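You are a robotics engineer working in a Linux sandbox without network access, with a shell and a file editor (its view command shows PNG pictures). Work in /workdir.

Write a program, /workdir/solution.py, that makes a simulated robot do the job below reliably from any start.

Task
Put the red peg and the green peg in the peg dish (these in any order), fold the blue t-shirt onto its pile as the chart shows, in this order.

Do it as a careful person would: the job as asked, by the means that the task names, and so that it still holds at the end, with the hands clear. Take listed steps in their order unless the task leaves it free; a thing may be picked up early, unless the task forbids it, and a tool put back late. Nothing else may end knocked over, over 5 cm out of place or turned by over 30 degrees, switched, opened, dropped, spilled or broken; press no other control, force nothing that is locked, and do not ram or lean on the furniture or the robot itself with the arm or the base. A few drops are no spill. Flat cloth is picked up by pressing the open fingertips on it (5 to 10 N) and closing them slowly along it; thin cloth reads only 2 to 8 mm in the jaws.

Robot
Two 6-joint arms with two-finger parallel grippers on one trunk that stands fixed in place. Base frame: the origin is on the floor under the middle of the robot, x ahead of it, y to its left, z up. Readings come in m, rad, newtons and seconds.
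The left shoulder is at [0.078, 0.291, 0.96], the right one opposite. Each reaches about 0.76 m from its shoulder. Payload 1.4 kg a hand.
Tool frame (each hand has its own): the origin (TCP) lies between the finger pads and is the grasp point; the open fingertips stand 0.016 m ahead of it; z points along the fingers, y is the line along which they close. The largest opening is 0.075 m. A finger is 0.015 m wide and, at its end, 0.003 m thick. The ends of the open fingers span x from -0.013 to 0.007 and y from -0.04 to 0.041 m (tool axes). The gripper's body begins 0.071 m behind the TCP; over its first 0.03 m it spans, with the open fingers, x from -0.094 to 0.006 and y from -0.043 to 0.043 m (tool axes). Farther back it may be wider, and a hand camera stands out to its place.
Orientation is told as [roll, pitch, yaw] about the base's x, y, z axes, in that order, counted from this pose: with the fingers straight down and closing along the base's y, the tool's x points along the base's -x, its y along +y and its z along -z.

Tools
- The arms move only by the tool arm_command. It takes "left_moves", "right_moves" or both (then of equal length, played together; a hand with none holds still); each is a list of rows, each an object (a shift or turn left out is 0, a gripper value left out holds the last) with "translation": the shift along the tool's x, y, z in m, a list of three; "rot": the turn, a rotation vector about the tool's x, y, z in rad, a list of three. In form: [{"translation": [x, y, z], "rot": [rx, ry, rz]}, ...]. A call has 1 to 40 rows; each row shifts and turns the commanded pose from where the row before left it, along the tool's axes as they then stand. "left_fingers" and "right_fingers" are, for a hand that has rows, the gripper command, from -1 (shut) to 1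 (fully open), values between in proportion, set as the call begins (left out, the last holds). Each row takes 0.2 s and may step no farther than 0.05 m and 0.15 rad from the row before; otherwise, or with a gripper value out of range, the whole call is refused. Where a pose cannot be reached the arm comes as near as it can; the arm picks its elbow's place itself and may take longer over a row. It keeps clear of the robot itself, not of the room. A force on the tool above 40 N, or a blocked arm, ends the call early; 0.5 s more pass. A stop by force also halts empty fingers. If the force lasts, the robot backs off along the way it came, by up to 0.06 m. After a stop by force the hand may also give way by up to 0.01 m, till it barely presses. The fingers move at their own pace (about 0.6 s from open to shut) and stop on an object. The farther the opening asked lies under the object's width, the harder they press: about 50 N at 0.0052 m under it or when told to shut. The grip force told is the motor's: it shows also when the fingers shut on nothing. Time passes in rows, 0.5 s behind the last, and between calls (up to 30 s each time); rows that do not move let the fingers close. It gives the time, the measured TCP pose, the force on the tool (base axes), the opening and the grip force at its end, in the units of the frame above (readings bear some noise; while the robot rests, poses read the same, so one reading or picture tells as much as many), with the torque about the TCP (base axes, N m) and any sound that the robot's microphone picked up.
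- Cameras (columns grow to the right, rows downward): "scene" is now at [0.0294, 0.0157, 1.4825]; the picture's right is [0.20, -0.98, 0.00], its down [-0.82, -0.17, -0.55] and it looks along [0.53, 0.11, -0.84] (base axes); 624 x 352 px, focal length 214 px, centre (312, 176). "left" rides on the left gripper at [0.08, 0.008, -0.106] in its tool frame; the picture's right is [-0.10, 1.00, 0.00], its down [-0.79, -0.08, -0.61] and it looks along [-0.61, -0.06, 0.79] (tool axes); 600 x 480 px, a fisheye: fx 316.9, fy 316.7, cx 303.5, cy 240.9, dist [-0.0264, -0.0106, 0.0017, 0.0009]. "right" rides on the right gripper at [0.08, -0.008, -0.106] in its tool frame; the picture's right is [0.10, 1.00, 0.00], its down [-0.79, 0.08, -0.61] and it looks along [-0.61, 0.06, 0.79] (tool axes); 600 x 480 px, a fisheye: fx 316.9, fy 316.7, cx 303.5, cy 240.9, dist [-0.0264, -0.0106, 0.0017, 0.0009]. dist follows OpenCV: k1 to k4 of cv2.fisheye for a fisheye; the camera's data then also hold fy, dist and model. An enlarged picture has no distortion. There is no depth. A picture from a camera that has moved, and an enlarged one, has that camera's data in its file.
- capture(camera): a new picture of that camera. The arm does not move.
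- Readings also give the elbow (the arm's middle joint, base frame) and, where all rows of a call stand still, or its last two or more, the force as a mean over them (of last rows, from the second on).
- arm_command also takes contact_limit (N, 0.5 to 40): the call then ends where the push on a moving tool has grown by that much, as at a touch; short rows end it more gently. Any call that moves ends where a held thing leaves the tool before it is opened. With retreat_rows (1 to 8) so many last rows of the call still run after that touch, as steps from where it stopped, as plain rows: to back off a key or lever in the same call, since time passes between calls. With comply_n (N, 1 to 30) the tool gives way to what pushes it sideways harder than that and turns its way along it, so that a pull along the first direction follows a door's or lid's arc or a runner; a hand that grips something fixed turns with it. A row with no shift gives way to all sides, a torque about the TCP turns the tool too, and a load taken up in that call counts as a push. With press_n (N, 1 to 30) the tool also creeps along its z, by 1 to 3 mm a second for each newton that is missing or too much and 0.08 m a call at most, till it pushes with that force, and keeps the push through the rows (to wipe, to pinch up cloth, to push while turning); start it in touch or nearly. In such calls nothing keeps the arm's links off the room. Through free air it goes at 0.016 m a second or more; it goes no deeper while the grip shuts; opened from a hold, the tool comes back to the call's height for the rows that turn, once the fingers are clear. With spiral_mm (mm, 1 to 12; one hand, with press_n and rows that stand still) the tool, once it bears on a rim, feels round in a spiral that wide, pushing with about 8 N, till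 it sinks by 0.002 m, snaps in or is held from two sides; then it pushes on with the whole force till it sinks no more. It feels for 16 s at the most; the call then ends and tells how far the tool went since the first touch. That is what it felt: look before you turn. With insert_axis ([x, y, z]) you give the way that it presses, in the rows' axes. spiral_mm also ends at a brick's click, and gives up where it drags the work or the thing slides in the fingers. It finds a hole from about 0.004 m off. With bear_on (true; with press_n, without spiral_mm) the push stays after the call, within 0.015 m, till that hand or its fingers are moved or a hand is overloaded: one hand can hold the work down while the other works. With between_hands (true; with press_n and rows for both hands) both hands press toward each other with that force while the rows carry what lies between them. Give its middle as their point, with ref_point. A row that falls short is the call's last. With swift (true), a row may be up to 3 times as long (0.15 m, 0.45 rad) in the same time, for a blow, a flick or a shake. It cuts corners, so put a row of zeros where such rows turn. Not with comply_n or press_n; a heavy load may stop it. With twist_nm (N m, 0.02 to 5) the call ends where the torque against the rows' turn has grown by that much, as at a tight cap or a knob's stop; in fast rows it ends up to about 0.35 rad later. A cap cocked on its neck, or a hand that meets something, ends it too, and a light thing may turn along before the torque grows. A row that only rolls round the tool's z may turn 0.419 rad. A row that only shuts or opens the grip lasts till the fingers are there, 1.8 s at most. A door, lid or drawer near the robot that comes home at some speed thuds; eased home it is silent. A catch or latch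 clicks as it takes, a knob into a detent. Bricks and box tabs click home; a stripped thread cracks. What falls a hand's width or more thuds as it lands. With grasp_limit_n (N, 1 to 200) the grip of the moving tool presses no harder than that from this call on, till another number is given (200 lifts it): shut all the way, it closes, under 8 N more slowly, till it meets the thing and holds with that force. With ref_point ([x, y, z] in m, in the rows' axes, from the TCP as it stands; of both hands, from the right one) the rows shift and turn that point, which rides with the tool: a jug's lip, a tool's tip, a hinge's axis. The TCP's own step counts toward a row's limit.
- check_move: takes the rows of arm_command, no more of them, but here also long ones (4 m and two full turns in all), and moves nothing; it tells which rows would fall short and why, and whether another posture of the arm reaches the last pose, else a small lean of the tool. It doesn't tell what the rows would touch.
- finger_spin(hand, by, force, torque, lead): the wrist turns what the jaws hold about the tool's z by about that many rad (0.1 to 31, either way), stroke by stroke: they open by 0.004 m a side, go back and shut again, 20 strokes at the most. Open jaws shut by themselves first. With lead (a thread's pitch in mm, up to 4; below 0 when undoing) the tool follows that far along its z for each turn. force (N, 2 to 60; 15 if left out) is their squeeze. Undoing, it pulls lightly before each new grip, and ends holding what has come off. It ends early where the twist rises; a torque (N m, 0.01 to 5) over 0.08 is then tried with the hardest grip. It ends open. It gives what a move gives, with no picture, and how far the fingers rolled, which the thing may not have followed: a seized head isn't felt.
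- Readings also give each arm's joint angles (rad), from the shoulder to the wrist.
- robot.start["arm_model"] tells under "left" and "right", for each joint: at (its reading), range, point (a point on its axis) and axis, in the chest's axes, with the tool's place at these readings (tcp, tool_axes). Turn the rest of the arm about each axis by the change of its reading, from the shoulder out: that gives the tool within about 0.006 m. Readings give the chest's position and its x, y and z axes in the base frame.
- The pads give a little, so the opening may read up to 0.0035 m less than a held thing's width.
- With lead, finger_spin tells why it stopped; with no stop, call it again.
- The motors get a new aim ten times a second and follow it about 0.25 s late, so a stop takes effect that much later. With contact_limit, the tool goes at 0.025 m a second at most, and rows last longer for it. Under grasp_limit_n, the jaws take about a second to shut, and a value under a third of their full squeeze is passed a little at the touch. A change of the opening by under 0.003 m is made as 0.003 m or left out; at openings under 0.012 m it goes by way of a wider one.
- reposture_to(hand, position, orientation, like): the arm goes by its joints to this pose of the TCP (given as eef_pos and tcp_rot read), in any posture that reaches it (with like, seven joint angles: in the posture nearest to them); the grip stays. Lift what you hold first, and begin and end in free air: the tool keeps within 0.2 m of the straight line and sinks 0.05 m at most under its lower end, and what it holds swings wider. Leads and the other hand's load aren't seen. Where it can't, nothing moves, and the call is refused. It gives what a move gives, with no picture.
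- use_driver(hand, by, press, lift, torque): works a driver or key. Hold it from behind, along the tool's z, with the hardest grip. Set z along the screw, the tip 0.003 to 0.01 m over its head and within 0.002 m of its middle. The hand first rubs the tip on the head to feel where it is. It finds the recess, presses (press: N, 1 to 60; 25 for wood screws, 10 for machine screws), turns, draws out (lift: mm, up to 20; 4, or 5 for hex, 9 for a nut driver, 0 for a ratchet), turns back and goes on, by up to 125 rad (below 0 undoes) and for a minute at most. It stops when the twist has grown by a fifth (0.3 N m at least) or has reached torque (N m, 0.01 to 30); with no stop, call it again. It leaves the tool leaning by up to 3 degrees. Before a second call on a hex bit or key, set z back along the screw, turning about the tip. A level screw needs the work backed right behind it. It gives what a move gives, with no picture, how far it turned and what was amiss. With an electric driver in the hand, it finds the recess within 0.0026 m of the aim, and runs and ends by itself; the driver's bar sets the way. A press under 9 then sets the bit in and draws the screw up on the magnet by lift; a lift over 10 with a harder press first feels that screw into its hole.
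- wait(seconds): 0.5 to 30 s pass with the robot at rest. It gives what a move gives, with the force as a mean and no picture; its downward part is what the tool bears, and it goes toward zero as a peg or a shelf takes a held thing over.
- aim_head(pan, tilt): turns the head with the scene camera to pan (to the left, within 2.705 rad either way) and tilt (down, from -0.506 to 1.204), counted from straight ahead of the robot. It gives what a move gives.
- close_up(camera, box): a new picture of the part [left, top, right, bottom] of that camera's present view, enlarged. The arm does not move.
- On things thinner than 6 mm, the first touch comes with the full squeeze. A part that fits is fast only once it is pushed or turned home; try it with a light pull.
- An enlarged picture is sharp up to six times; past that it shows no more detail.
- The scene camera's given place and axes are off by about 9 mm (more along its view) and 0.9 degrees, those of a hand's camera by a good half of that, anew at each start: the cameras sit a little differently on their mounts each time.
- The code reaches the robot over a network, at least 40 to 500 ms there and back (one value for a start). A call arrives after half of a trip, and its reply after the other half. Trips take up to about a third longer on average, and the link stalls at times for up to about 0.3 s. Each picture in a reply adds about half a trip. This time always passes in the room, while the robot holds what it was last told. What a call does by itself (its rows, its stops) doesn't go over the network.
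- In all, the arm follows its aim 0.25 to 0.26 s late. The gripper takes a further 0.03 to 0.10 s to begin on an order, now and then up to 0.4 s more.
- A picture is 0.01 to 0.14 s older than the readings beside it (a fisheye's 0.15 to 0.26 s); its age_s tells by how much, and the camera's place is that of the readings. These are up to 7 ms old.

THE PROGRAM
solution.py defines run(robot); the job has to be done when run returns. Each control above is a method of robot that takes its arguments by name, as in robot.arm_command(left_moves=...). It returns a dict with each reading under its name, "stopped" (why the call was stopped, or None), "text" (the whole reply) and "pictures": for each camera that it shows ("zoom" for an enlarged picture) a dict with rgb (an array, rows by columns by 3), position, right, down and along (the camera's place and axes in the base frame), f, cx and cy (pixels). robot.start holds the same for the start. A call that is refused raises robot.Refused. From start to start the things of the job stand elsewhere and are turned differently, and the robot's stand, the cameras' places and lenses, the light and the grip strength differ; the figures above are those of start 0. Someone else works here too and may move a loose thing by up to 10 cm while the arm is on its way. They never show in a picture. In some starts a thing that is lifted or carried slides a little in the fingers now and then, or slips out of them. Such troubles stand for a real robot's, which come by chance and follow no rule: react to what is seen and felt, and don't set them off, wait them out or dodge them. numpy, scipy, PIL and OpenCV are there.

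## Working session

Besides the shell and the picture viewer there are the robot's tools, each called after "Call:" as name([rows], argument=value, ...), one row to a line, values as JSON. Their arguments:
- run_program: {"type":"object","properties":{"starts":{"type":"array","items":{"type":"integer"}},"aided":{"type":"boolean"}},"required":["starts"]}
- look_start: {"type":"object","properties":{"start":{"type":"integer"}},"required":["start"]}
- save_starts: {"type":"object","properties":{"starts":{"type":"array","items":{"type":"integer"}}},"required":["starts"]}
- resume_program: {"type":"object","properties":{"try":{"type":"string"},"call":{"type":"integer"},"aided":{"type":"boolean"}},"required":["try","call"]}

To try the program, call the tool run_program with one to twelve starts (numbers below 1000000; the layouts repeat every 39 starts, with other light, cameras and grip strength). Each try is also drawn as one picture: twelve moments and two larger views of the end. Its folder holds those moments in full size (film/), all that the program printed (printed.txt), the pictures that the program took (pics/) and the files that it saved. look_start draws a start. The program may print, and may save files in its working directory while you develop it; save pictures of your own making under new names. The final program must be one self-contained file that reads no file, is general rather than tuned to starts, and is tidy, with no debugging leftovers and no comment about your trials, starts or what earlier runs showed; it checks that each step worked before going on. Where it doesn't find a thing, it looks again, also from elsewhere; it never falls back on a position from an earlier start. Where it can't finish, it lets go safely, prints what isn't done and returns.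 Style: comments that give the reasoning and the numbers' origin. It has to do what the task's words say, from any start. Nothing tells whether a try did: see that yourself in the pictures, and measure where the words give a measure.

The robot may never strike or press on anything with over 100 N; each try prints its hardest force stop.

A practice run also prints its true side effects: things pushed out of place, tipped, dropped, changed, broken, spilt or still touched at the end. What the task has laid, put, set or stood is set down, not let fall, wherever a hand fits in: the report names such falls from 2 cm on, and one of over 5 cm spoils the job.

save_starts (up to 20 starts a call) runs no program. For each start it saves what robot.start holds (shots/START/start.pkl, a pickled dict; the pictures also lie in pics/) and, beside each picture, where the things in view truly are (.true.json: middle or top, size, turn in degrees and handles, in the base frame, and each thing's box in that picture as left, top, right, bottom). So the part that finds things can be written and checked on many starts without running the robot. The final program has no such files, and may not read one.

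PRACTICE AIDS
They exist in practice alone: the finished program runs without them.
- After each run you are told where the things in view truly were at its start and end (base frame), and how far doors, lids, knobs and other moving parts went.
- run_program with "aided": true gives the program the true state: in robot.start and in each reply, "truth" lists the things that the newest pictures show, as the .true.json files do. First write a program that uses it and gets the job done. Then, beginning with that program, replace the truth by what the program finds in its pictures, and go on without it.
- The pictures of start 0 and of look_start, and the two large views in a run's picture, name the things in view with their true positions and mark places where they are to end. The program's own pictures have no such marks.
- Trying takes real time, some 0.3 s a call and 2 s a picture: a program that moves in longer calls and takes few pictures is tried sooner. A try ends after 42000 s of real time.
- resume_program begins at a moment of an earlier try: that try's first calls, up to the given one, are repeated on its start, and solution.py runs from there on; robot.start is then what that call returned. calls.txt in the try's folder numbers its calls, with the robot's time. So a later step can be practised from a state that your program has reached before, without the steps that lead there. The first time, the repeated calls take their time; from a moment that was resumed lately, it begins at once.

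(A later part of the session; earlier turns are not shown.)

```bash
cd /workdir && cat p/h_fold.py
```

```text
# ---------------------------------------------------------------- spreading and folding the shirt
# The shirt is worked on lying sideways: "out" runs across it, away from the robot, "along" to the left.
HALF_BODY, SHIRT_LENGTH, HALF_SPAN = 0.15, 0.43, 0.245
FOLDED_WIDTH, FOLDED_LENGTH = 0.178, 0.222     # between the chart's size and that of the pile
HEM_HOLD, SLEEVE_HOLD = 0.127, 0.17            # how far from the middle line the fingertips hold a side


class Stage:
    """The place on the table where the shirt is spread: within both hands' reach, and clear of things."""

    def __init__(self, table):
        x, y, turn = (a.ravel() for a in np.meshgrid(
            np.arange(0.25, 0.6, 0.01), np.arange(-0.36, 0.36, 0.015), np.arange(-1.0, 0.55, 0.1)))
        middle, out = np.stack([x, y], -1)[:, None], heading(turn)[:, None]

        def spots(outs, alongs):
            outs, alongs = (a.reshape(-1, 1) for a in np.meshgrid(outs, alongs))
            return middle + outs * out + alongs * across(out)

        def excess(values):
            return np.maximum(values, 0).max(1)

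        covered = spots([-0.1, 0, 0.1, 0.2, 0.28], np.linspace(-0.23, 0.23, 5))
        cost = (3 * excess(0.025 - sample(distance_to(table.pile | table.chart), covered))
                + 3 * excess(0.01 - sample(table.depth, covered))
                + 2 * excess(0.02 - sample(distance_to(table.dish), covered))
                + 2 * excess(0.27 - spots([-0.11], [-0.18, 0.18])[..., 0]) + 0.02 * turn ** 2)
        for hand in BOTH:
            corners = np.hstack([spots([0.137], [0.197 * SIDE[hand]]), spots([0.18], [0.14 * SIDE[hand]])])
            beyond = excess(length(corners - WAIST[hand, :2]) - 0.48)
            cost += 6 * beyond ** 2
        best = np.argmin(cost)
        self.middle, self.out, self.along = middle[best, 0], out[best, 0], across(out[best, 0])
        note('stage', self.middle, turn[best], 'cost', cost[best])  #dev

    def at(self, out, along=0.0):
        return self.middle + out * self.out + along * self.along


def find_shirt(body, table, near, height=0.003):
    """An enlarged picture round a point, and the map of the shirt that lies there."""
    view = body.scene(near + np.array([[-0.22, -0.36], [0.3, 0.36], [-0.22, 0.36], [0.3, -0.36]]))
    found = parts(cloth_map(view, TABLE + height) & ~grown(table.pile, 0.012), 0.004)
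    if not found:
        raise Slip('the shirt is not where it was laid')
    return view, min(found, key=lambda part: length(MAP_POINTS[part] - near).min())


def trail(body, table, stage, hand):
    """Hang the shirt from one hand and draw its lowest end out on the table. Returns its length."""
    side, start = SIDE[hand], body.pose(hand)[0]
    carry(body, {hand: [at_height(start, max(start[2], TABLE + 0.2)),
                        at_height(stage.at(0.04, -0.08 * side), TABLE + LONGEST + 0.03)]}, speed=0.45)
    hung = hanging_length(body, table, body.tip(hand))
    carry(body, {hand: [at_height(stage.at(0.04, -0.05 * side), TABLE + hung),
                        at_height(stage.at(0.0, 0.33 * side), TABLE + max(hung - 0.27, 0.1))]})
    return hung


def take_a_side(body, table, stage):
    """From any heap, get a hem corner into one hand and the sleeve of that side into the other.

    The lowest end of a hanging shirt is a corner, and the lowest end under a corner is the one
    across from it. Under that diagonal hangs the other sleeve, nearer to the hem corner's hand.
    Returns the hand that has the sleeve.
    """
    table.survey()
    cloth = find_shirt(body, table, MAP_POINTS[table.shirt].mean(0))[1]
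    border, centre = outline(grown(grown(cloth, -0.008), 0.008)), MAP_POINTS[cloth].mean(0)
    reach = length(border[:, None] - WAIST[:, :2])
    best = np.argmax(length(border - centre) - 2 * np.maximum(reach.min(1) - 0.53, 0)
                     - 2 * np.maximum(0.03 - sample(table.depth, border), 0))
    hand = int(np.argmin(reach[best]))
    pinch(body, cloth, {hand: (within(cloth, border[best]), bearing(border[best] - centre), np.pi / 2)})
    for last in (False, False, True):
        hung = trail(body, table, stage, hand)
        cloth = find_shirt(body, table, stage.middle)[1]
        tip = farthest(cloth, -SIDE[hand] * stage.along)
        pinch(body, cloth, {1 - hand: (within(cloth, tip), bearing(stage.out), 1.2)})
        if hung > 0.46 or last:
            break
        let_go(body, [hand])
        body.park([hand])
        hand = 1 - hand
    spread = hang_out(body, stage.at(0.2), stage.along, TABLE + 0.34, LONGEST)
    hung = hanging_length(body, table, (body.tip(LEFT) + body.tip(RIGHT)) / 2)
    stops = [holding(stage.at(out), stage.along, spread, TABLE + height)
             for out, height in ((0.18, hung), (-0.08, 0.08))]
    carry(body, {hand: [stop[hand] for stop in stops] for hand in BOTH})
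    tip = farthest(find_shirt(body, table, stage.middle)[1], stage.out)
    hand = int(np.argmax([length(body.tip(hand)[:2] - tip) for hand in BOTH]))
    carry(body, {hand: [at_height(stage.at(-0.05, 0.16 * SIDE[hand]), TABLE + 0.05)]})
    body.fingers([hand], PINCH_OPENING)
    body.park([hand])
    cloth = find_shirt(body, table, stage.middle)[1]
    tip = farthest(cloth & (length(MAP_POINTS - tip) < 0.13), unit(stage.out + 0.6 * SIDE[hand] * stage.along))
    pinch(body, cloth, {hand: (within(cloth, tip), bearing(stage.out), np.pi / 2)})
    return hand


def faces_robot(body):
    """Whether the head sees the print of the shirt that hangs between the hands."""
    view, shares = body.scene(), np.linspace(0, 1, 100)[:, None]
    line = body.tip(LEFT) + shares * (body.tip(RIGHT) - body.tip(LEFT))
    pixels = view.pixels(line - np.linspace(0.03, 0.27, 70)[:, None, None] * UP)
    columns, rows = np.moveaxis(np.clip(pixels, 0, np.array(view.blue.shape[::-1]) - 1).astype(int), -1, 0)
    printed = ndimage.binary_fill_holes(view.blue) & view.yellow
    note('print share', printed[rows, columns].mean())  #dev
    return printed[rows, columns].mean() > 0.003


def lay_out(body, table, stage, sleeve_hand, beyond):
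    """Lay the shirt down toward the robot, held by one side; the face to the robot goes down.

    If that is the print, and it is known how far each hand holds it beyond the side seam, they
    also fold that side back over the shirt. Returns whether they did.
    """
    spread = hang_out(body, stage.at(0.255), stage.along, TABLE + 0.43, 0.38)
    look(body, 'hung')  #dev
    folding = beyond is not None and faces_robot(body)
    fold, tracks, alongs = -FOLDED_WIDTH / 2, {}, SIDE * spread / 2 - 0.025 * SIDE[sleeve_hand]
    for hand in BOTH:
        hold = HALF_BODY - 0.01 + beyond[hand] if beyond else SLEEVE_HOLD if hand == sleeve_hand else HEM_HOLD
        # The hands run ahead of the cloth at first, so that its far tips are drawn out flat.
        way = [(0.255, 0.255 + hold), (0.23, 0.215 + hold), (-0.02, 0.07 + hold), (fold - 0.01, hold + fold + 0.01)]
        if not folding:
            way.append((fold - 0.02, 0.015))
        tracks[hand] = [at_height(stage.at(out, alongs[hand]), TABLE + TIP + height) for out, height in way]
    carry(body, tracks, speed=0.3)
    if folding:
        edge, out, seen = straight_side(find_shirt(body, table, stage.middle)[1], stage.out,
                                        (MAP_POINTS - stage.middle) @ stage.out > 0.07)
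        note('far seam', (edge - stage.middle) @ stage.out, np.degrees(bearing(out) - bearing(stage.out)), 'seen', seen)  #dev
        if seen < 0.05:
            edge, out = stage.at(0.137), stage.out
        spots = {}
        for hand in BOTH:
            tip = body.tip(hand)
            short = ((edge + np.median(body.offsets[hand], 0) - tip[:2]) @ out - FOLDED_WIDTH + beyond[hand]
                     - NEAR_LOOP[int(hand == sleeve_hand)])
            spots[hand], tracks[hand] = tip[:2] + short * out, [at_height(tip[:2] + 0.8 * short * out, TABLE + 0.05)]
            note('near fold', hand, 'beyond', beyond[hand], 'short', short, 'edge', (edge - stage.middle) @ out)  #dev
        carry(body, tracks, speed=0.15)
        carry(body, {hand: [at_height(spot, TABLE + TIP + 0.012)] for hand, spot in spots.items()}, speed=0.15)
        look(body, 'down')  #dev
    let_go(body, BOTH)
    body.park()
    return folding


def far_corners(cloth, out, sleeve_hand):
    """Picks for the far hem corner and the top of the far sleeve, or None if they do not show."""
    up = SIDE[sleeve_hand] * across(out)
    hem = within(cloth, farthest(cloth, unit(out - 0.8 * up)) + 0.015 * up, 0.0)
    sleeve = within(cloth, farthest(cloth, unit(out + 0.4 * up)) - 0.03 * out + 0.02 * up, 0.012)
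    note('corners apart', length(hem - sleeve), 'area', area(cloth))  #dev
    if not (area(cloth) > 0.06 and 0.24 < length(hem - sleeve) < 0.42):
        return None
    return {1 - sleeve_hand: (within(cloth, hem + 0.01 * up, 0.0), bearing(up), 0.7), sleeve_hand: (sleeve, bearing(out), np.pi / 2)}


class Spread:
    """The shirt as it lies with its near side folded in, measured from that fold and the hem."""

    def __init__(self, cloth, stage, sleeve_hand):
        fold, near, straight = straight_side(cloth, -stage.out)
        self.cloth, self.out, self.sleeve_hand = cloth, -near, sleeve_hand
        self.up = SIDE[sleeve_hand] * across(self.out)
        hem, down, _ = straight_side(cloth, -self.up)
        self.origin = fold + ((hem - fold) @ self.up) * self.up
        out, up = ((MAP_POINTS[cloth] - self.origin) @ axis for axis in (self.out, self.up))
        widths = [out[np.abs(up - place) < CELL].max(initial=0) for place in (0.03, 0.2)]
        self.neat = (abs(up.max() - SHIRT_LENGTH) < 0.04 and out.max() - widths[1] > 0.03
                     and all(abs(width - HALF_BODY - FOLDED_WIDTH / 2) < 0.035 for width in widths))
        note('spread: area', area(cloth), 'length', up.max(), 'span', out.max(), 'widths', np.array(widths), 'straight', straight, 'neat', self.neat, 'hem skew', np.degrees(np.arcsin(down @ self.out)))  #dev


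def turn_over(body, starts, ends, height, level, lean=0.0):
    """Fold held edges over, from {hand: point} to {hand: point}, in a flat arc of some height."""
    tracks, turns = {}, {}
    for hand in starts:
        start, way = starts[hand] + body.offsets[hand][-1], ends[hand] - starts[hand]
        rise = min(height, 0.35 * length(way))
        turn = Rotation.from_rotvec(lean * at_height(across(unit(way)), 0.0)).as_matrix()
        turns[hand] = turn @ body.pinched[hand]
        tracks[hand] = [at_height(start + share * way, TABLE + low * (level - TABLE) + high * rise + 0.005) - TIP * turns[hand][:, 2]
                        for share, low, high in ((0.04, 0, 0.5), (0.16, 0, 0.9), (0.4, 0, 1), (0.7, 0.3, 0.95), (0.92, 0.7, 0.5), (1, 1, 0))]
    carry(body, tracks, turns, speed=0.2, twist=0.03)
    look(body, 'down'); peek(body, starts)  #dev
    let_go(body, starts)
    body.park()


def fold_far_side(body, shirt):
    corner = farthest(shirt.cloth, unit(shirt.out - shirt.up))
    tip = farthest(shirt.cloth, shirt.out)
    picks = {1 - shirt.sleeve_hand: (corner + 0.022 * shirt.up - HEM_INSET * shirt.out, bearing(shirt.out) + HEM_CLOSING, 0.4),
             shirt.sleeve_hand: (within(shirt.cloth, tip, 0.02), bearing(shirt.up), 0.7)}
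    points, ends = pinch(body, shirt.cloth, picks), {}
    for hand, point in points.items():
        flap = (point - shirt.origin) @ shirt.out - FOLDED_WIDTH
        ends[hand] = point - (2 * flap - LOOP[int(hand == shirt.sleeve_hand)]) * shirt.out
        note('far flap', hand, flap)  #dev
    turn_over(body, points, ends, 0.1, TABLE + 0.012, FLAP_LEAN)


def fold_in_half(body, cloth, up):
    """Bring the shoulders down to the hem, which leaves the collar on top. Returns the way it then points."""
    middle, up, wide, long = box_of(cloth, up)
    note('strip', wide, long, [np.ptp((MAP_POINTS[cloth] - middle)[np.abs((MAP_POINTS[cloth] - middle) @ up - a) < CELL] @ across(up)).round(3) for a in (-0.18, -0.09, 0, 0.09, 0.17)])  #dev
    neck = farthest(cloth & (np.abs((MAP_POINTS - middle) @ across(up)) < 0.006), up)
    pick = middle + ((neck - middle) @ up - NECK_INSET) * up
    hand = int(np.argmin([max(length(point - WAIST[hand, :2]) - spare for point, spare in ((pick, 0), (middle - long / 2 * up, 0.06))) for hand in BOTH]))
    points = pinch(body, cloth, {hand: (pick, bearing(up), 0.25)}, NECK_OPENING)
    turn_over(body, points, {hand: points[hand] - ((points[hand] - middle) @ up + long / 2 - NECK_END) * up}, 0.075, TABLE + 0.03, NECK_LEAN)
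    return -up


def find_print(view, z, region):
    """Where the sun of a face-up shirt is, and the direction from the waves under it to the collar."""
    yellow, blue, light = view.on_level(z, view.yellow, view.blue, view.light)
    suns = parts(grown(yellow & region & cloth_map(view, z), -0.006), 0.0004)
    if not suns:
        return None
    sun = MAP_POINTS[suns[0]].mean(0)
    white = ~blue & ~yellow & (light > np.log(110)) & (np.abs(length(MAP_POINTS - sun) - 0.07) < 0.022)
    waves = MAP_POINTS[white & grown(cloth_map(view, z), -0.006)]
    return (sun, unit(sun - waves.mean(0))) if len(waves) > 30 else None


# A folded shirt that is drawn by the middle of a side follows like a trailer with its axle this far behind.
TOW_BAR = 0.15


def tow_path(table, start, start_way, end, end_way):
    """Places and directions of a grip that tows the shirt to the pile, on a cubic curve of its axle."""
    first, last = (a.reshape(-1, 1, 1) for a in np.meshgrid(*[np.geomspace(0.008, 0.4, 12)] * 2))
    t = (0.5 - 0.5 * np.cos(np.linspace(0, np.pi, 160)))[:, None]
    a, d = start - TOW_BAR * start_way, end - TOW_BAR * end_way
    b, c = a + first * start_way, d - last * end_way
    axle = (1 - t) ** 3 * a + 3 * t * (1 - t) * ((1 - t) * b + t * c) + t ** 3 * d
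    way = unit((1 - t) ** 2 * (b - a) + 2 * t * (1 - t) * (c - b) + t ** 2 * (d - c))
    grip, middle, turning = axle + TOW_BAR * way, axle + TOW_BAR / 2 * way, length(np.diff(way, axis=1))
    to_pile = sample(distance_to(table.pile), middle)
    faults = np.max([length(grip - WAIST[RIGHT, :2]) - max(0.55, length(end - WAIST[RIGHT, :2])), 0.26 - grip[..., 0],
                     0.06 - sample(table.depth, middle),
                     0.14 - sample(distance_to(table.dish | table.chart), middle)], 0)
    cost = (np.sum(turning * (1 + 2 * (to_pile[:, 1:] < 0.11)), 1) + 30 * np.maximum(faults, 0).max(1)
            + 100 * np.maximum(faults, 0).mean(1))
    best = np.argmin(cost)
    travel = np.r_[0, np.cumsum(length(np.diff(grip[best], axis=0)))]
    keep = np.searchsorted(travel, np.linspace(0, travel[-1] - 1e-9, int(travel[-1] / 0.03) + 2))
    note('tow cost', cost[best], 'fault', faults[best].max(), 'travel', travel[-1], 'tangents', first[best, 0, 0], last[best, 0, 0])  #dev
    return grip[best, keep], np.unwrap(bearing(way[best]))[keep]


def tow(body, hand, points, angles, heights):
    """Draw the held shirt along, turning the hand with it."""
    axes = np.array([turned(body.pinched[hand], angle - angles[0]) for angle in angles])
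    body.lead({hand: at_height(points, heights) - TIP * axes[..., 2]}, 0.03, {hand: axes}, speed=0.15)
    check_hold(body, [hand])


def put_on_pile(body, table, up):
    """Draw the folded shirt by its right side up onto the pile."""
    around = grown(table.pile, 0.04)
    view = body.scene(MAP_POINTS[around][::50])
    sun, collar = find_print(view, PILE_TOP - 0.003, around)
    collar = box_of(cloth_map(view, PILE_TOP - 0.012) & around, collar)[1]
    near = body.last_seen
    for _ in range(4):
        cloth = find_shirt(body, table, near, 0.015)[1]
        middle, up, wide, long = box_of(cloth, up)
        note('package', middle, np.degrees(bearing(up)), wide, long, 'fill', area(cloth) / wide / long)  #dev
        start = middle - (wide / 2 - SIDE_INSET) * across(up)
        end = sun + 0.008 * collar - (wide / 2 - SIDE_INSET - SIDE_SHORT) * across(collar)
        points, angles = tow_path(table, start, -across(up), end, -across(collar))
        reach = length(points[:, None] - WAIST[:, :2])
        hand = RIGHT if reach[0, RIGHT] < max(0.54, reach[0, LEFT]) else LEFT
        if hand == LEFT:
            stop = np.argmax((reach[:, LEFT] > 0.56) | (reach[:, RIGHT] < 0.47) | (sample(distance_to(table.pile), points) < 0.06))
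            points, angles = points[:stop + 1], angles[:stop + 1]
        spin = SIDE[hand] * (angles[-1] - angles[0] - np.diff(bearing(points[[0, -1]] - WAIST[hand, :2]))[0])
        shift = np.zeros(2)
        if hand == RIGHT:
            # The hand looks at the pile from where it will let go, since its error changes with the posture.
            pose = grips(body.room, hand, at_height(end, PILE_TOP + 0.08), angles[-1], 0.0, 0.7, -spin)[1][0]
            body.transit({hand: pose}, opening=SIDE_OPENING)
            seen = find_print(body.hand_view(hand), PILE_TOP - 0.003, around)
            shift = seen[0] - sun if seen else np.median(body.offsets[hand], 0)
            note('pile shift', shift, 'sun', sun, np.degrees(bearing(collar)))  #dev
        pinch(body, cloth, {hand: (start, angles[0], 0.2)}, SIDE_OPENING, spin=spin)
        to_pile = sample(distance_to(table.pile), points)
        heights = np.interp(np.minimum.accumulate(to_pile), [0.01, 0.1], [PILE_TOP + TOW_HIGH, TABLE + 0.03])
        heights[-2:] = np.array([0.028, 0.012]) + (PILE_TOP if hand == RIGHT else TABLE)
        points = points + np.linspace(body.offsets[hand][-1], shift if hand == RIGHT else body.offsets[hand][-1], len(points))
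        body.room.blocks.pop('pile')
        split = int(np.argmax(to_pile < 0.0)) if hand == RIGHT else 0  #dev
        if split:  #dev
            tow(body, hand, points[:split], angles[:split], heights[:split]); look(body, 'towing'); body.pinched[hand] = turned(body.pinched[hand], angles[split] - angles[0])  #dev
        tow(body, hand, points[split:], angles[split:], heights[split:])
        look(body, 'towed'); peek(body, [hand])  #dev
        let_go(body, [hand], SIDE_OPENING)
        body.room.put('pile', table.pile, PILE_TOP + 0.03 * (hand == RIGHT))
        body.park()
        if hand == RIGHT:
            return
        up, near = heading(angles[-1] + np.pi / 2), points[-1]


def fold_shirt(body, table):
    stage, sleeve_hand = Stage(table), None
    sleeve_hand = globals().get('KNOWN')  #dev
    for _ in range(ROUNDS):
        try:
            picks = None
            if sleeve_hand is not None:
                cloth = find_shirt(body, table, stage.middle)[1]
                picks = far_corners(cloth, stage.out, sleeve_hand)
            if picks:
                seam, out, _ = straight_side(cloth, stage.out)
                beyond = {hand: np.clip((point - seam) @ out, -0.03, 0.06) for hand, point in pinch(body, cloth, picks).items()}
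            else:
                sleeve_hand, beyond = take_a_side(body, table, stage), None
            if not lay_out(body, table, stage, sleeve_hand, beyond):
                continue
            shirt = Spread(find_shirt(body, table, stage.middle, 0.005)[1], stage, sleeve_hand)
            if shirt.neat or GO_ON:
                fold_far_side(body, shirt)
                up = fold_in_half(body, find_shirt(body, table, stage.middle, 0.01)[1], shirt.up)
                body.last_seen = stage.middle
                put_on_pile(body, table, up)
                body.scene(MAP_POINTS[grown(table.pile, 0.06)][::50])
                return
        except Slip as slip:
            note('SLIP', slip)  #dev
            held = [hand for hand in BOTH if 0.001 < body.opening(hand) < 0.03 and body.tip(hand)[2] > TABLE + 0.03]
            if held:
                carry(body, {hand: [at_height(stage.at(0.1, 0.08 * SIDE[hand]), max(body.tip(hand)[2], TABLE + 0.1)),
                                    at_height(stage.at(0.0, 0.15 * SIDE[hand]), TABLE + 0.06)] for hand in held})
            let_go(body, BOTH)
            body.park()
    raise Trouble('the shirt is not folded')
```

```bash
cd /workdir && cat p/f_pegs.py tools/dev.py tools/prog.py tools/load.py tools/sheet.py rep.sh
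```

```text
# ---------------------------------------------------------------- the table and the pegs
PEG_HEIGHT, DISH_FLOOR, DISH_RIM, PILE_TOP = 0.016, TABLE + 0.004, TABLE + 0.03, TABLE + 0.042


class Table:
    """Where things are, as the head camera last saw them with the arms parked."""

    def __init__(self, body):
        self.body = body
        body.park()
        body.robot.aim_head(pan=0.0, tilt=1.0)
        self.depth = self.chart = self.pile = None
        self.survey()

    def survey(self):
        self.body.park()
        view = self.view = self.body.scene()
        cloths, self.dish = find_cloths(view), find_dish(view)
        if not cloths or self.dish is None:
            raise Trouble('the shirt or the dish is not in sight')
        room, things = self.body.room, np.any(cloths + [self.dish], 0)
        if self.depth is None:
            self.depth = find_front(view, things)
            self.chart = find_chart(view, things, self.depth)
            room.put('chart', self.chart, TABLE + 0.27)
        self.shirt = cloths[0]
        self.pile = hull(cloths[-1]) if len(cloths) > 1 else np.zeros(MAP_SHAPE, bool)
        room.put('pile', self.pile, PILE_TOP)
        room.put('dish', self.dish & ~grown(self.dish, -0.006), DISH_RIM)

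    def free_ground(self):
        """Map of the distance to the nearest thing or edge."""
        return np.minimum(distance_to(self.shirt | self.pile | self.dish | self.chart), self.depth)


def find_peg(view, colour, allowed):
    """Middle and direction of the peg of that colour within a map region, or None."""
    mask, vivid, light = view.on_level(TABLE + PEG_HEIGHT / 2, getattr(view, colour), view.vivid, view.light)
    found = parts(grown(grown(mask & allowed, 0.006), -0.006), 0.0003)
    for part in sorted(found, key=lambda part: -np.percentile(vivid[part], 90)):
        middle, size, _ = rectangle(part)
        on_table = np.percentile(light[grown(part, 0.03) & ~part], 75) > np.log(120)
        if size[0] < 0.045 and size[1] < 0.11 and on_table:
            return middle, bearing(np.linalg.eigh(np.cov(MAP_POINTS[part].T))[1][:, 1])
    return None


def peg_route(room, peg, goals, max_tilt):
    """The best hand, and its grips on a peg and at one of some goals (point, direction, slack).

    Both grips have nearly the same tilt, so that the peg comes down level.
    """
    best = (np.inf, None)
    for hand in BOTH:
        cost, q = grips(room, hand, at_height(peg[0], TABLE), peg[1] + np.pi / 2, 0.25, max_tilt)
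        for point, direction, slack in goals if len(q) else []:
            cost_to, q_to = grips(room, hand, point, direction + np.pi / 2, slack, max_tilt)
            tilt, tilt_to = (forward(hand, a)[1][:, 2, 0] for a in (q, q_to))
            total = cost[:, None] + cost_to + np.where(np.abs(tilt[:, None] - tilt_to) < 0.14, 0, np.inf)
            if total.size and total.min() < best[0]:
                i, j = np.unravel_index(np.argmin(total), total.shape)
                best = (total.min(), (hand, q[i], q_to[j]))
    return best[1]


def peg_goals(table, colour):
    """Places for a peg in the dish, and free spots on the way there for a change of hands."""
    middle, _, turn = rectangle(table.dish)
    other = find_peg(table.view, 'green' if colour == 'red' else 'red', grown(table.dish, -0.01))
    # The pegs lie side by side, 0.022 m to either side of the dish's middle.
    ways = turn + np.pi / 2 * np.arange(4)
    if other is not None:
        ways = [min(other[1] + np.pi * np.arange(2),
                    key=lambda way: across(heading(way)) @ (other[0] - middle))]
    free = MAP_POINTS[(table.free_ground() > 0.06) & (MAP_POINTS[..., 0] > 0.24)][::41]
    spots = free[np.argsort(length(free - [0.3, 0.05]))[:40:4]]
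    return ([(at_height(middle + 0.022 * across(heading(way)), DISH_FLOOR), way, 0.5) for way in ways],
            [(at_height(spot, TABLE), 0.0, np.pi / 2) for spot in spots])


def carry_peg(body, table, colour, peg):
    """One try to bring a peg into the dish, or else to where the other hand reaches it."""
    in_dish, on_the_way = peg_goals(table, colour)
    # Look from close by, since the peg may have been moved and the head camera is 0.02 m off.
    for _ in range(3):
        for max_tilt, direct in itertools.product((0.5, 0.75), (True, False)):
            goals = in_dish if direct else [g for g in on_the_way if length(g[0][:2] - peg[0]) > 0.15]
            if route := peg_route(body.room, peg, goals, max_tilt):
                break
        else:
            raise Trouble(f'the {colour} peg is out of reach')
        hand, grip, goal = route
        body.park([1 - hand])
        body.transit({hand: shifted(hand, grip, 0.06 * UP)}, opening=FULL_OPENING)
        planned, peg = peg, find_peg(body.hand_view(hand), colour, length(MAP_POINTS - peg[0]) < 0.15)
        note('peg', colour, planned, 'hand', hand, 'dish', bool(direct), 'seen', peg)  #dev
        if peg is None:
            return
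        if length(peg[0] - planned[0]) < 0.025 and abs(wrap(peg[1] - planned[1], np.pi)) < 0.2:
            break
    low = forward(hand, grip)[0] + at_height(peg[0] - planned[0], 0.0)
    body.press({hand: low}, 5.0, opening=0.042)
    body.fingers([hand], 0.0, grasp_limit_n=25)
    held = 0.008 < body.opening(hand) < 0.024
    if not (body.lead({hand: [low + 0.06 * UP]}, opening=None if held else 0.042) and held
            and body.transit({hand: shifted(hand, goal, 0.06 * UP)}, speed=0.24)):
        return
    low = forward(hand, goal)[0]
    if direct:
        dish = find_dish(body.hand_view(hand))
        note('dish', rectangle(table.dish)[0], dish is not None and rectangle(dish))  #dev
        if dish is not None and rectangle(dish)[1][0] > 0.1:
            low[:2] += rectangle(dish)[0] - rectangle(table.dish)[0]
            body.room.put('dish', dish & ~grown(dish, -0.006), DISH_RIM)
    body.press({hand: low}, 4.0)
    body.fingers([hand], 0.032, grasp_limit_n=200)
    body.lead({hand: [low + 0.06 * UP]})


def put_pegs(body, table):
    for _ in range(10):
        reach = (table.depth > 0) & (length(MAP_POINTS) < 0.9) & ~table.chart & ~table.pile
        pegs = {colour: find_peg(table.view, colour, reach) for colour in ('red', 'green')}
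        loose = [colour for colour, peg in pegs.items()
                 if peg is None or sample(distance_to(table.dish), peg[0]) > -0.008]
        if not loose:
            return
        found = [colour for colour in loose if pegs[colour]]
        if not found:
            raise Trouble(f'the {loose[0]} peg is not in sight')
        carry_peg(body, table, found[0], pegs[found[0]])
        table.survey()
    raise Trouble('the pegs are not in the dish')


# ---- development only
import time as _time, builtins as _b, pickle as _pk, traceback as _tb
np.set_printoptions(precision=3, suppress=True, linewidth=220)
_log = open('log.txt', 'w')
_T0 = _time.time(); CAP = 55; import os as _os, re as _re; START = int(_re.findall(r'\d+', _os.getcwd())[-1])
def note(*a): _b.print('   #', *[round(float(x), 4) if isinstance(x, (float, np.floating)) else x for x in a], file=_log, flush=True)
def dump(name, img): cv2.imwrite(name + '.png', img)
class Spy:
    def __init__(s, r): s.r = r; s.start = r.start; s.Refused = r.Refused; s.n = 0; s.body = None; s.truth = r.start.get('truth'); s.cpu = _time.process_time()
    def __getattr__(s, name):
        def call(**kw):
            if _time.time() - _T0 > CAP * 60: raise TimeoutError('dev cap')
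            t = _time.time(); cpu = _time.process_time() - s.cpu; r = getattr(s.r, name)(**kw); s.n += 1; s.truth = r.get('truth', s.truth)
            hs = [h for h in HANDS if h + '_moves' in kw]
            msg = f"{s.n:3d} t={r.get('t')} cpu {cpu:.1f} real {_time.time() - t:.0f} {name} " + ' '.join(f'{k}={len(v) if "moves" in k else round(v, 2) if isinstance(v, float) else v}' for k, v in kw.items())
            for h in hs: msg += f"\n      {h[0]} p={np.array(r[h + '_eef_pos'])} F={r[h + '_contact_force']} w={r[h + '_gripper_width']}"
            for l in r['text'].split('\n'):
                if l and not l.startswith(('t:', 'chest', 'head', 'left_', 'right_', 'left joints allow', 'right joints allow')) and name not in ('capture', 'close_up'): msg += '\n      !! ' + l[:300]
            _b.print(msg, file=_log, flush=True); s.cpu = _time.process_time(); return r
        return call
def true(body, name='blue t-shirt'):
    return next((t for t in body.robot.truth or [] if t['name'] == name and 'centre' in t), None)
_send0 = Body._send
def _send1(s, path, hands, opening, **o):
    ok = _send0(s, path, hands, opening, **o)
    note('lag mm', *[((s.pose(h)[0] - forward(h, s.aim[h])[0]) * 1000).round(0) for h in hands], 'mrad', *[((s.aim[h] - s.joints()[h]) * 1000).round(0) for h in hands]); return ok
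Body._send = _send1
def run(robot):
    try: main(Spy(robot))
    except Exception: note(_tb.format_exc())
def look(body, tag):
    p = np.array([body.tip(h) for h in BOTH if np.abs(body.aim[h] - PARK[h]).max() > 0.2]); m = p.mean(0)
    c = body.wide.pixels(m - UP * max(m[2] - TABLE - 0.04, 0) / 2 + [0.04, 0, 0]); r = np.array([110, 62]) * (1.4 if m[2] > 1.05 else 1.0)
    body.robot.close_up(camera='scene', box=np.clip([c - r, c + r], 0, [624, 352]).astype(int).ravel().tolist()); tell(body, tag)
def tell(body, tag):
    t = true(body); note('TRUE', tag, t and {k: t.get(k) for k in ('own_corners', 'neck', 'lies_open', 'top_z')}, 'tips', body.tip(0), body.tip(1))
_fs = find_shirt
def find_shirt(body, table, *a):
    r = _fs(body, table, *a); tell(body, 'seen'); return r
PEEK = False
def peek(body, hands):
    if PEEK:
        for h in hands: body.robot.capture(camera=HANDS[h])
def resumed(robot):
    robot.start = dict(robot.start); robot.start['pictures'] = {h: robot.capture(camera=h)['pictures'][h] for h in HANDS}
    return Body(robot)
import glob,sys,json,numpy as np,cv2
sys.path.insert(0,'/workdir/tools')
from load import load
from sheet import sheet
np.set_printoptions(precision=3,suppress=True,linewidth=200)
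def source(upto='z'): return ''.join(open(f).read() for f in sorted(glob.glob('/workdir/p/[a-z]_*.py')) if f.split('/')[-1][0]<=upto)
def use(g,upto='z'): exec(compile(source(upto),'prog','exec'),g)
def things(n): return sum((json.load(open(f'/workdir/shots/{n%39}/pics/000_{c}.true.json'))['things'] for c in ('scene','left','right')),[])
def clear():
    out={}
    for d in sorted(glob.glob('/workdir/runs/005*')+glob.glob('/workdir/runs/009*')):
        out[int(d.split('start')[1])]=sorted(glob.glob(d+'/pics/*_scene.png'))[1]
    return out
def show(m): 
    m=m if m.ndim==3 else np.repeat(m[...,None].astype(np.uint8)*255,3,2)
    return np.ascontiguousarray(m[::-1,::-1,::-1])
import json, glob, numpy as np, cv2, sys
sys.path.insert(0,'/workdir/src')
def load(f):
    c=json.load(open(f[:-4]+'.json'))
    for k in ('position','right','down','along','dist'):
        if k in c: c[k]=np.array(c[k])
    c['rgb']=cv2.imread(f)[...,::-1].copy()
    return c
import sys, numpy as np, cv2
def sheet(ims, cols, out, scale=1.0, labels=None):
    ims=[cv2.imread(i) if isinstance(i,str) else i for i in ims]
    ims=[cv2.resize(i,None,fx=scale,fy=scale,interpolation=cv2.INTER_AREA if scale<1 else cv2.INTER_CUBIC) for i in ims]
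    h=max(i.shape[0] for i in ims); w=max(i.shape[1] for i in ims)
    rows=(len(ims)+cols-1)//cols
    S=np.zeros((rows*h,cols*w,3),np.uint8)
    for k,i in enumerate(ims):
        if i.ndim==2: i=cv2.cvtColor(i,cv2.COLOR_GRAY2BGR)
        r,c=divmod(k,cols); S[r*h:r*h+i.shape[0],c*w:c*w+i.shape[1]]=i
        if labels: 
            cv2.putText(S,str(labels[k]),(c*w+4,r*h+16),0,0.5,(0,0,0),3); cv2.putText(S,str(labels[k]),(c*w+4,r*h+16),0,0.5,(0,255,255),1)
    cv2.imwrite(out,S)
if __name__=='__main__':
    out,cols,scale=sys.argv[1],int(sys.argv[2]),float(sys.argv[3])
    fs=sys.argv[4:]
    sheet(fs,cols,out,scale,[f.split('/')[-1][:-4] for f in fs])
#!/bin/bash
# rep.sh dir... : sheet of zooms + key notes
cd /workdir; F=""; for d in "$@"; do [ -d $d/pics ] && F="$F $(ls $d/pics/*zoom.png)" || F="$F $(ls $d/*zoom.png)"; echo "== $d"; grep -h "spread:\|SLIP\|# box\|# stage\|DONE\|corners apart\|print share\|# hung" $d/log.txt | grep -v "note(" | sed 's/   # //' | tr '\n' '|' | cut -c1-${W:-1500}; echo; done
python tools/sheet.py view/a.png ${C:-6} ${S:-0.45} $F
```

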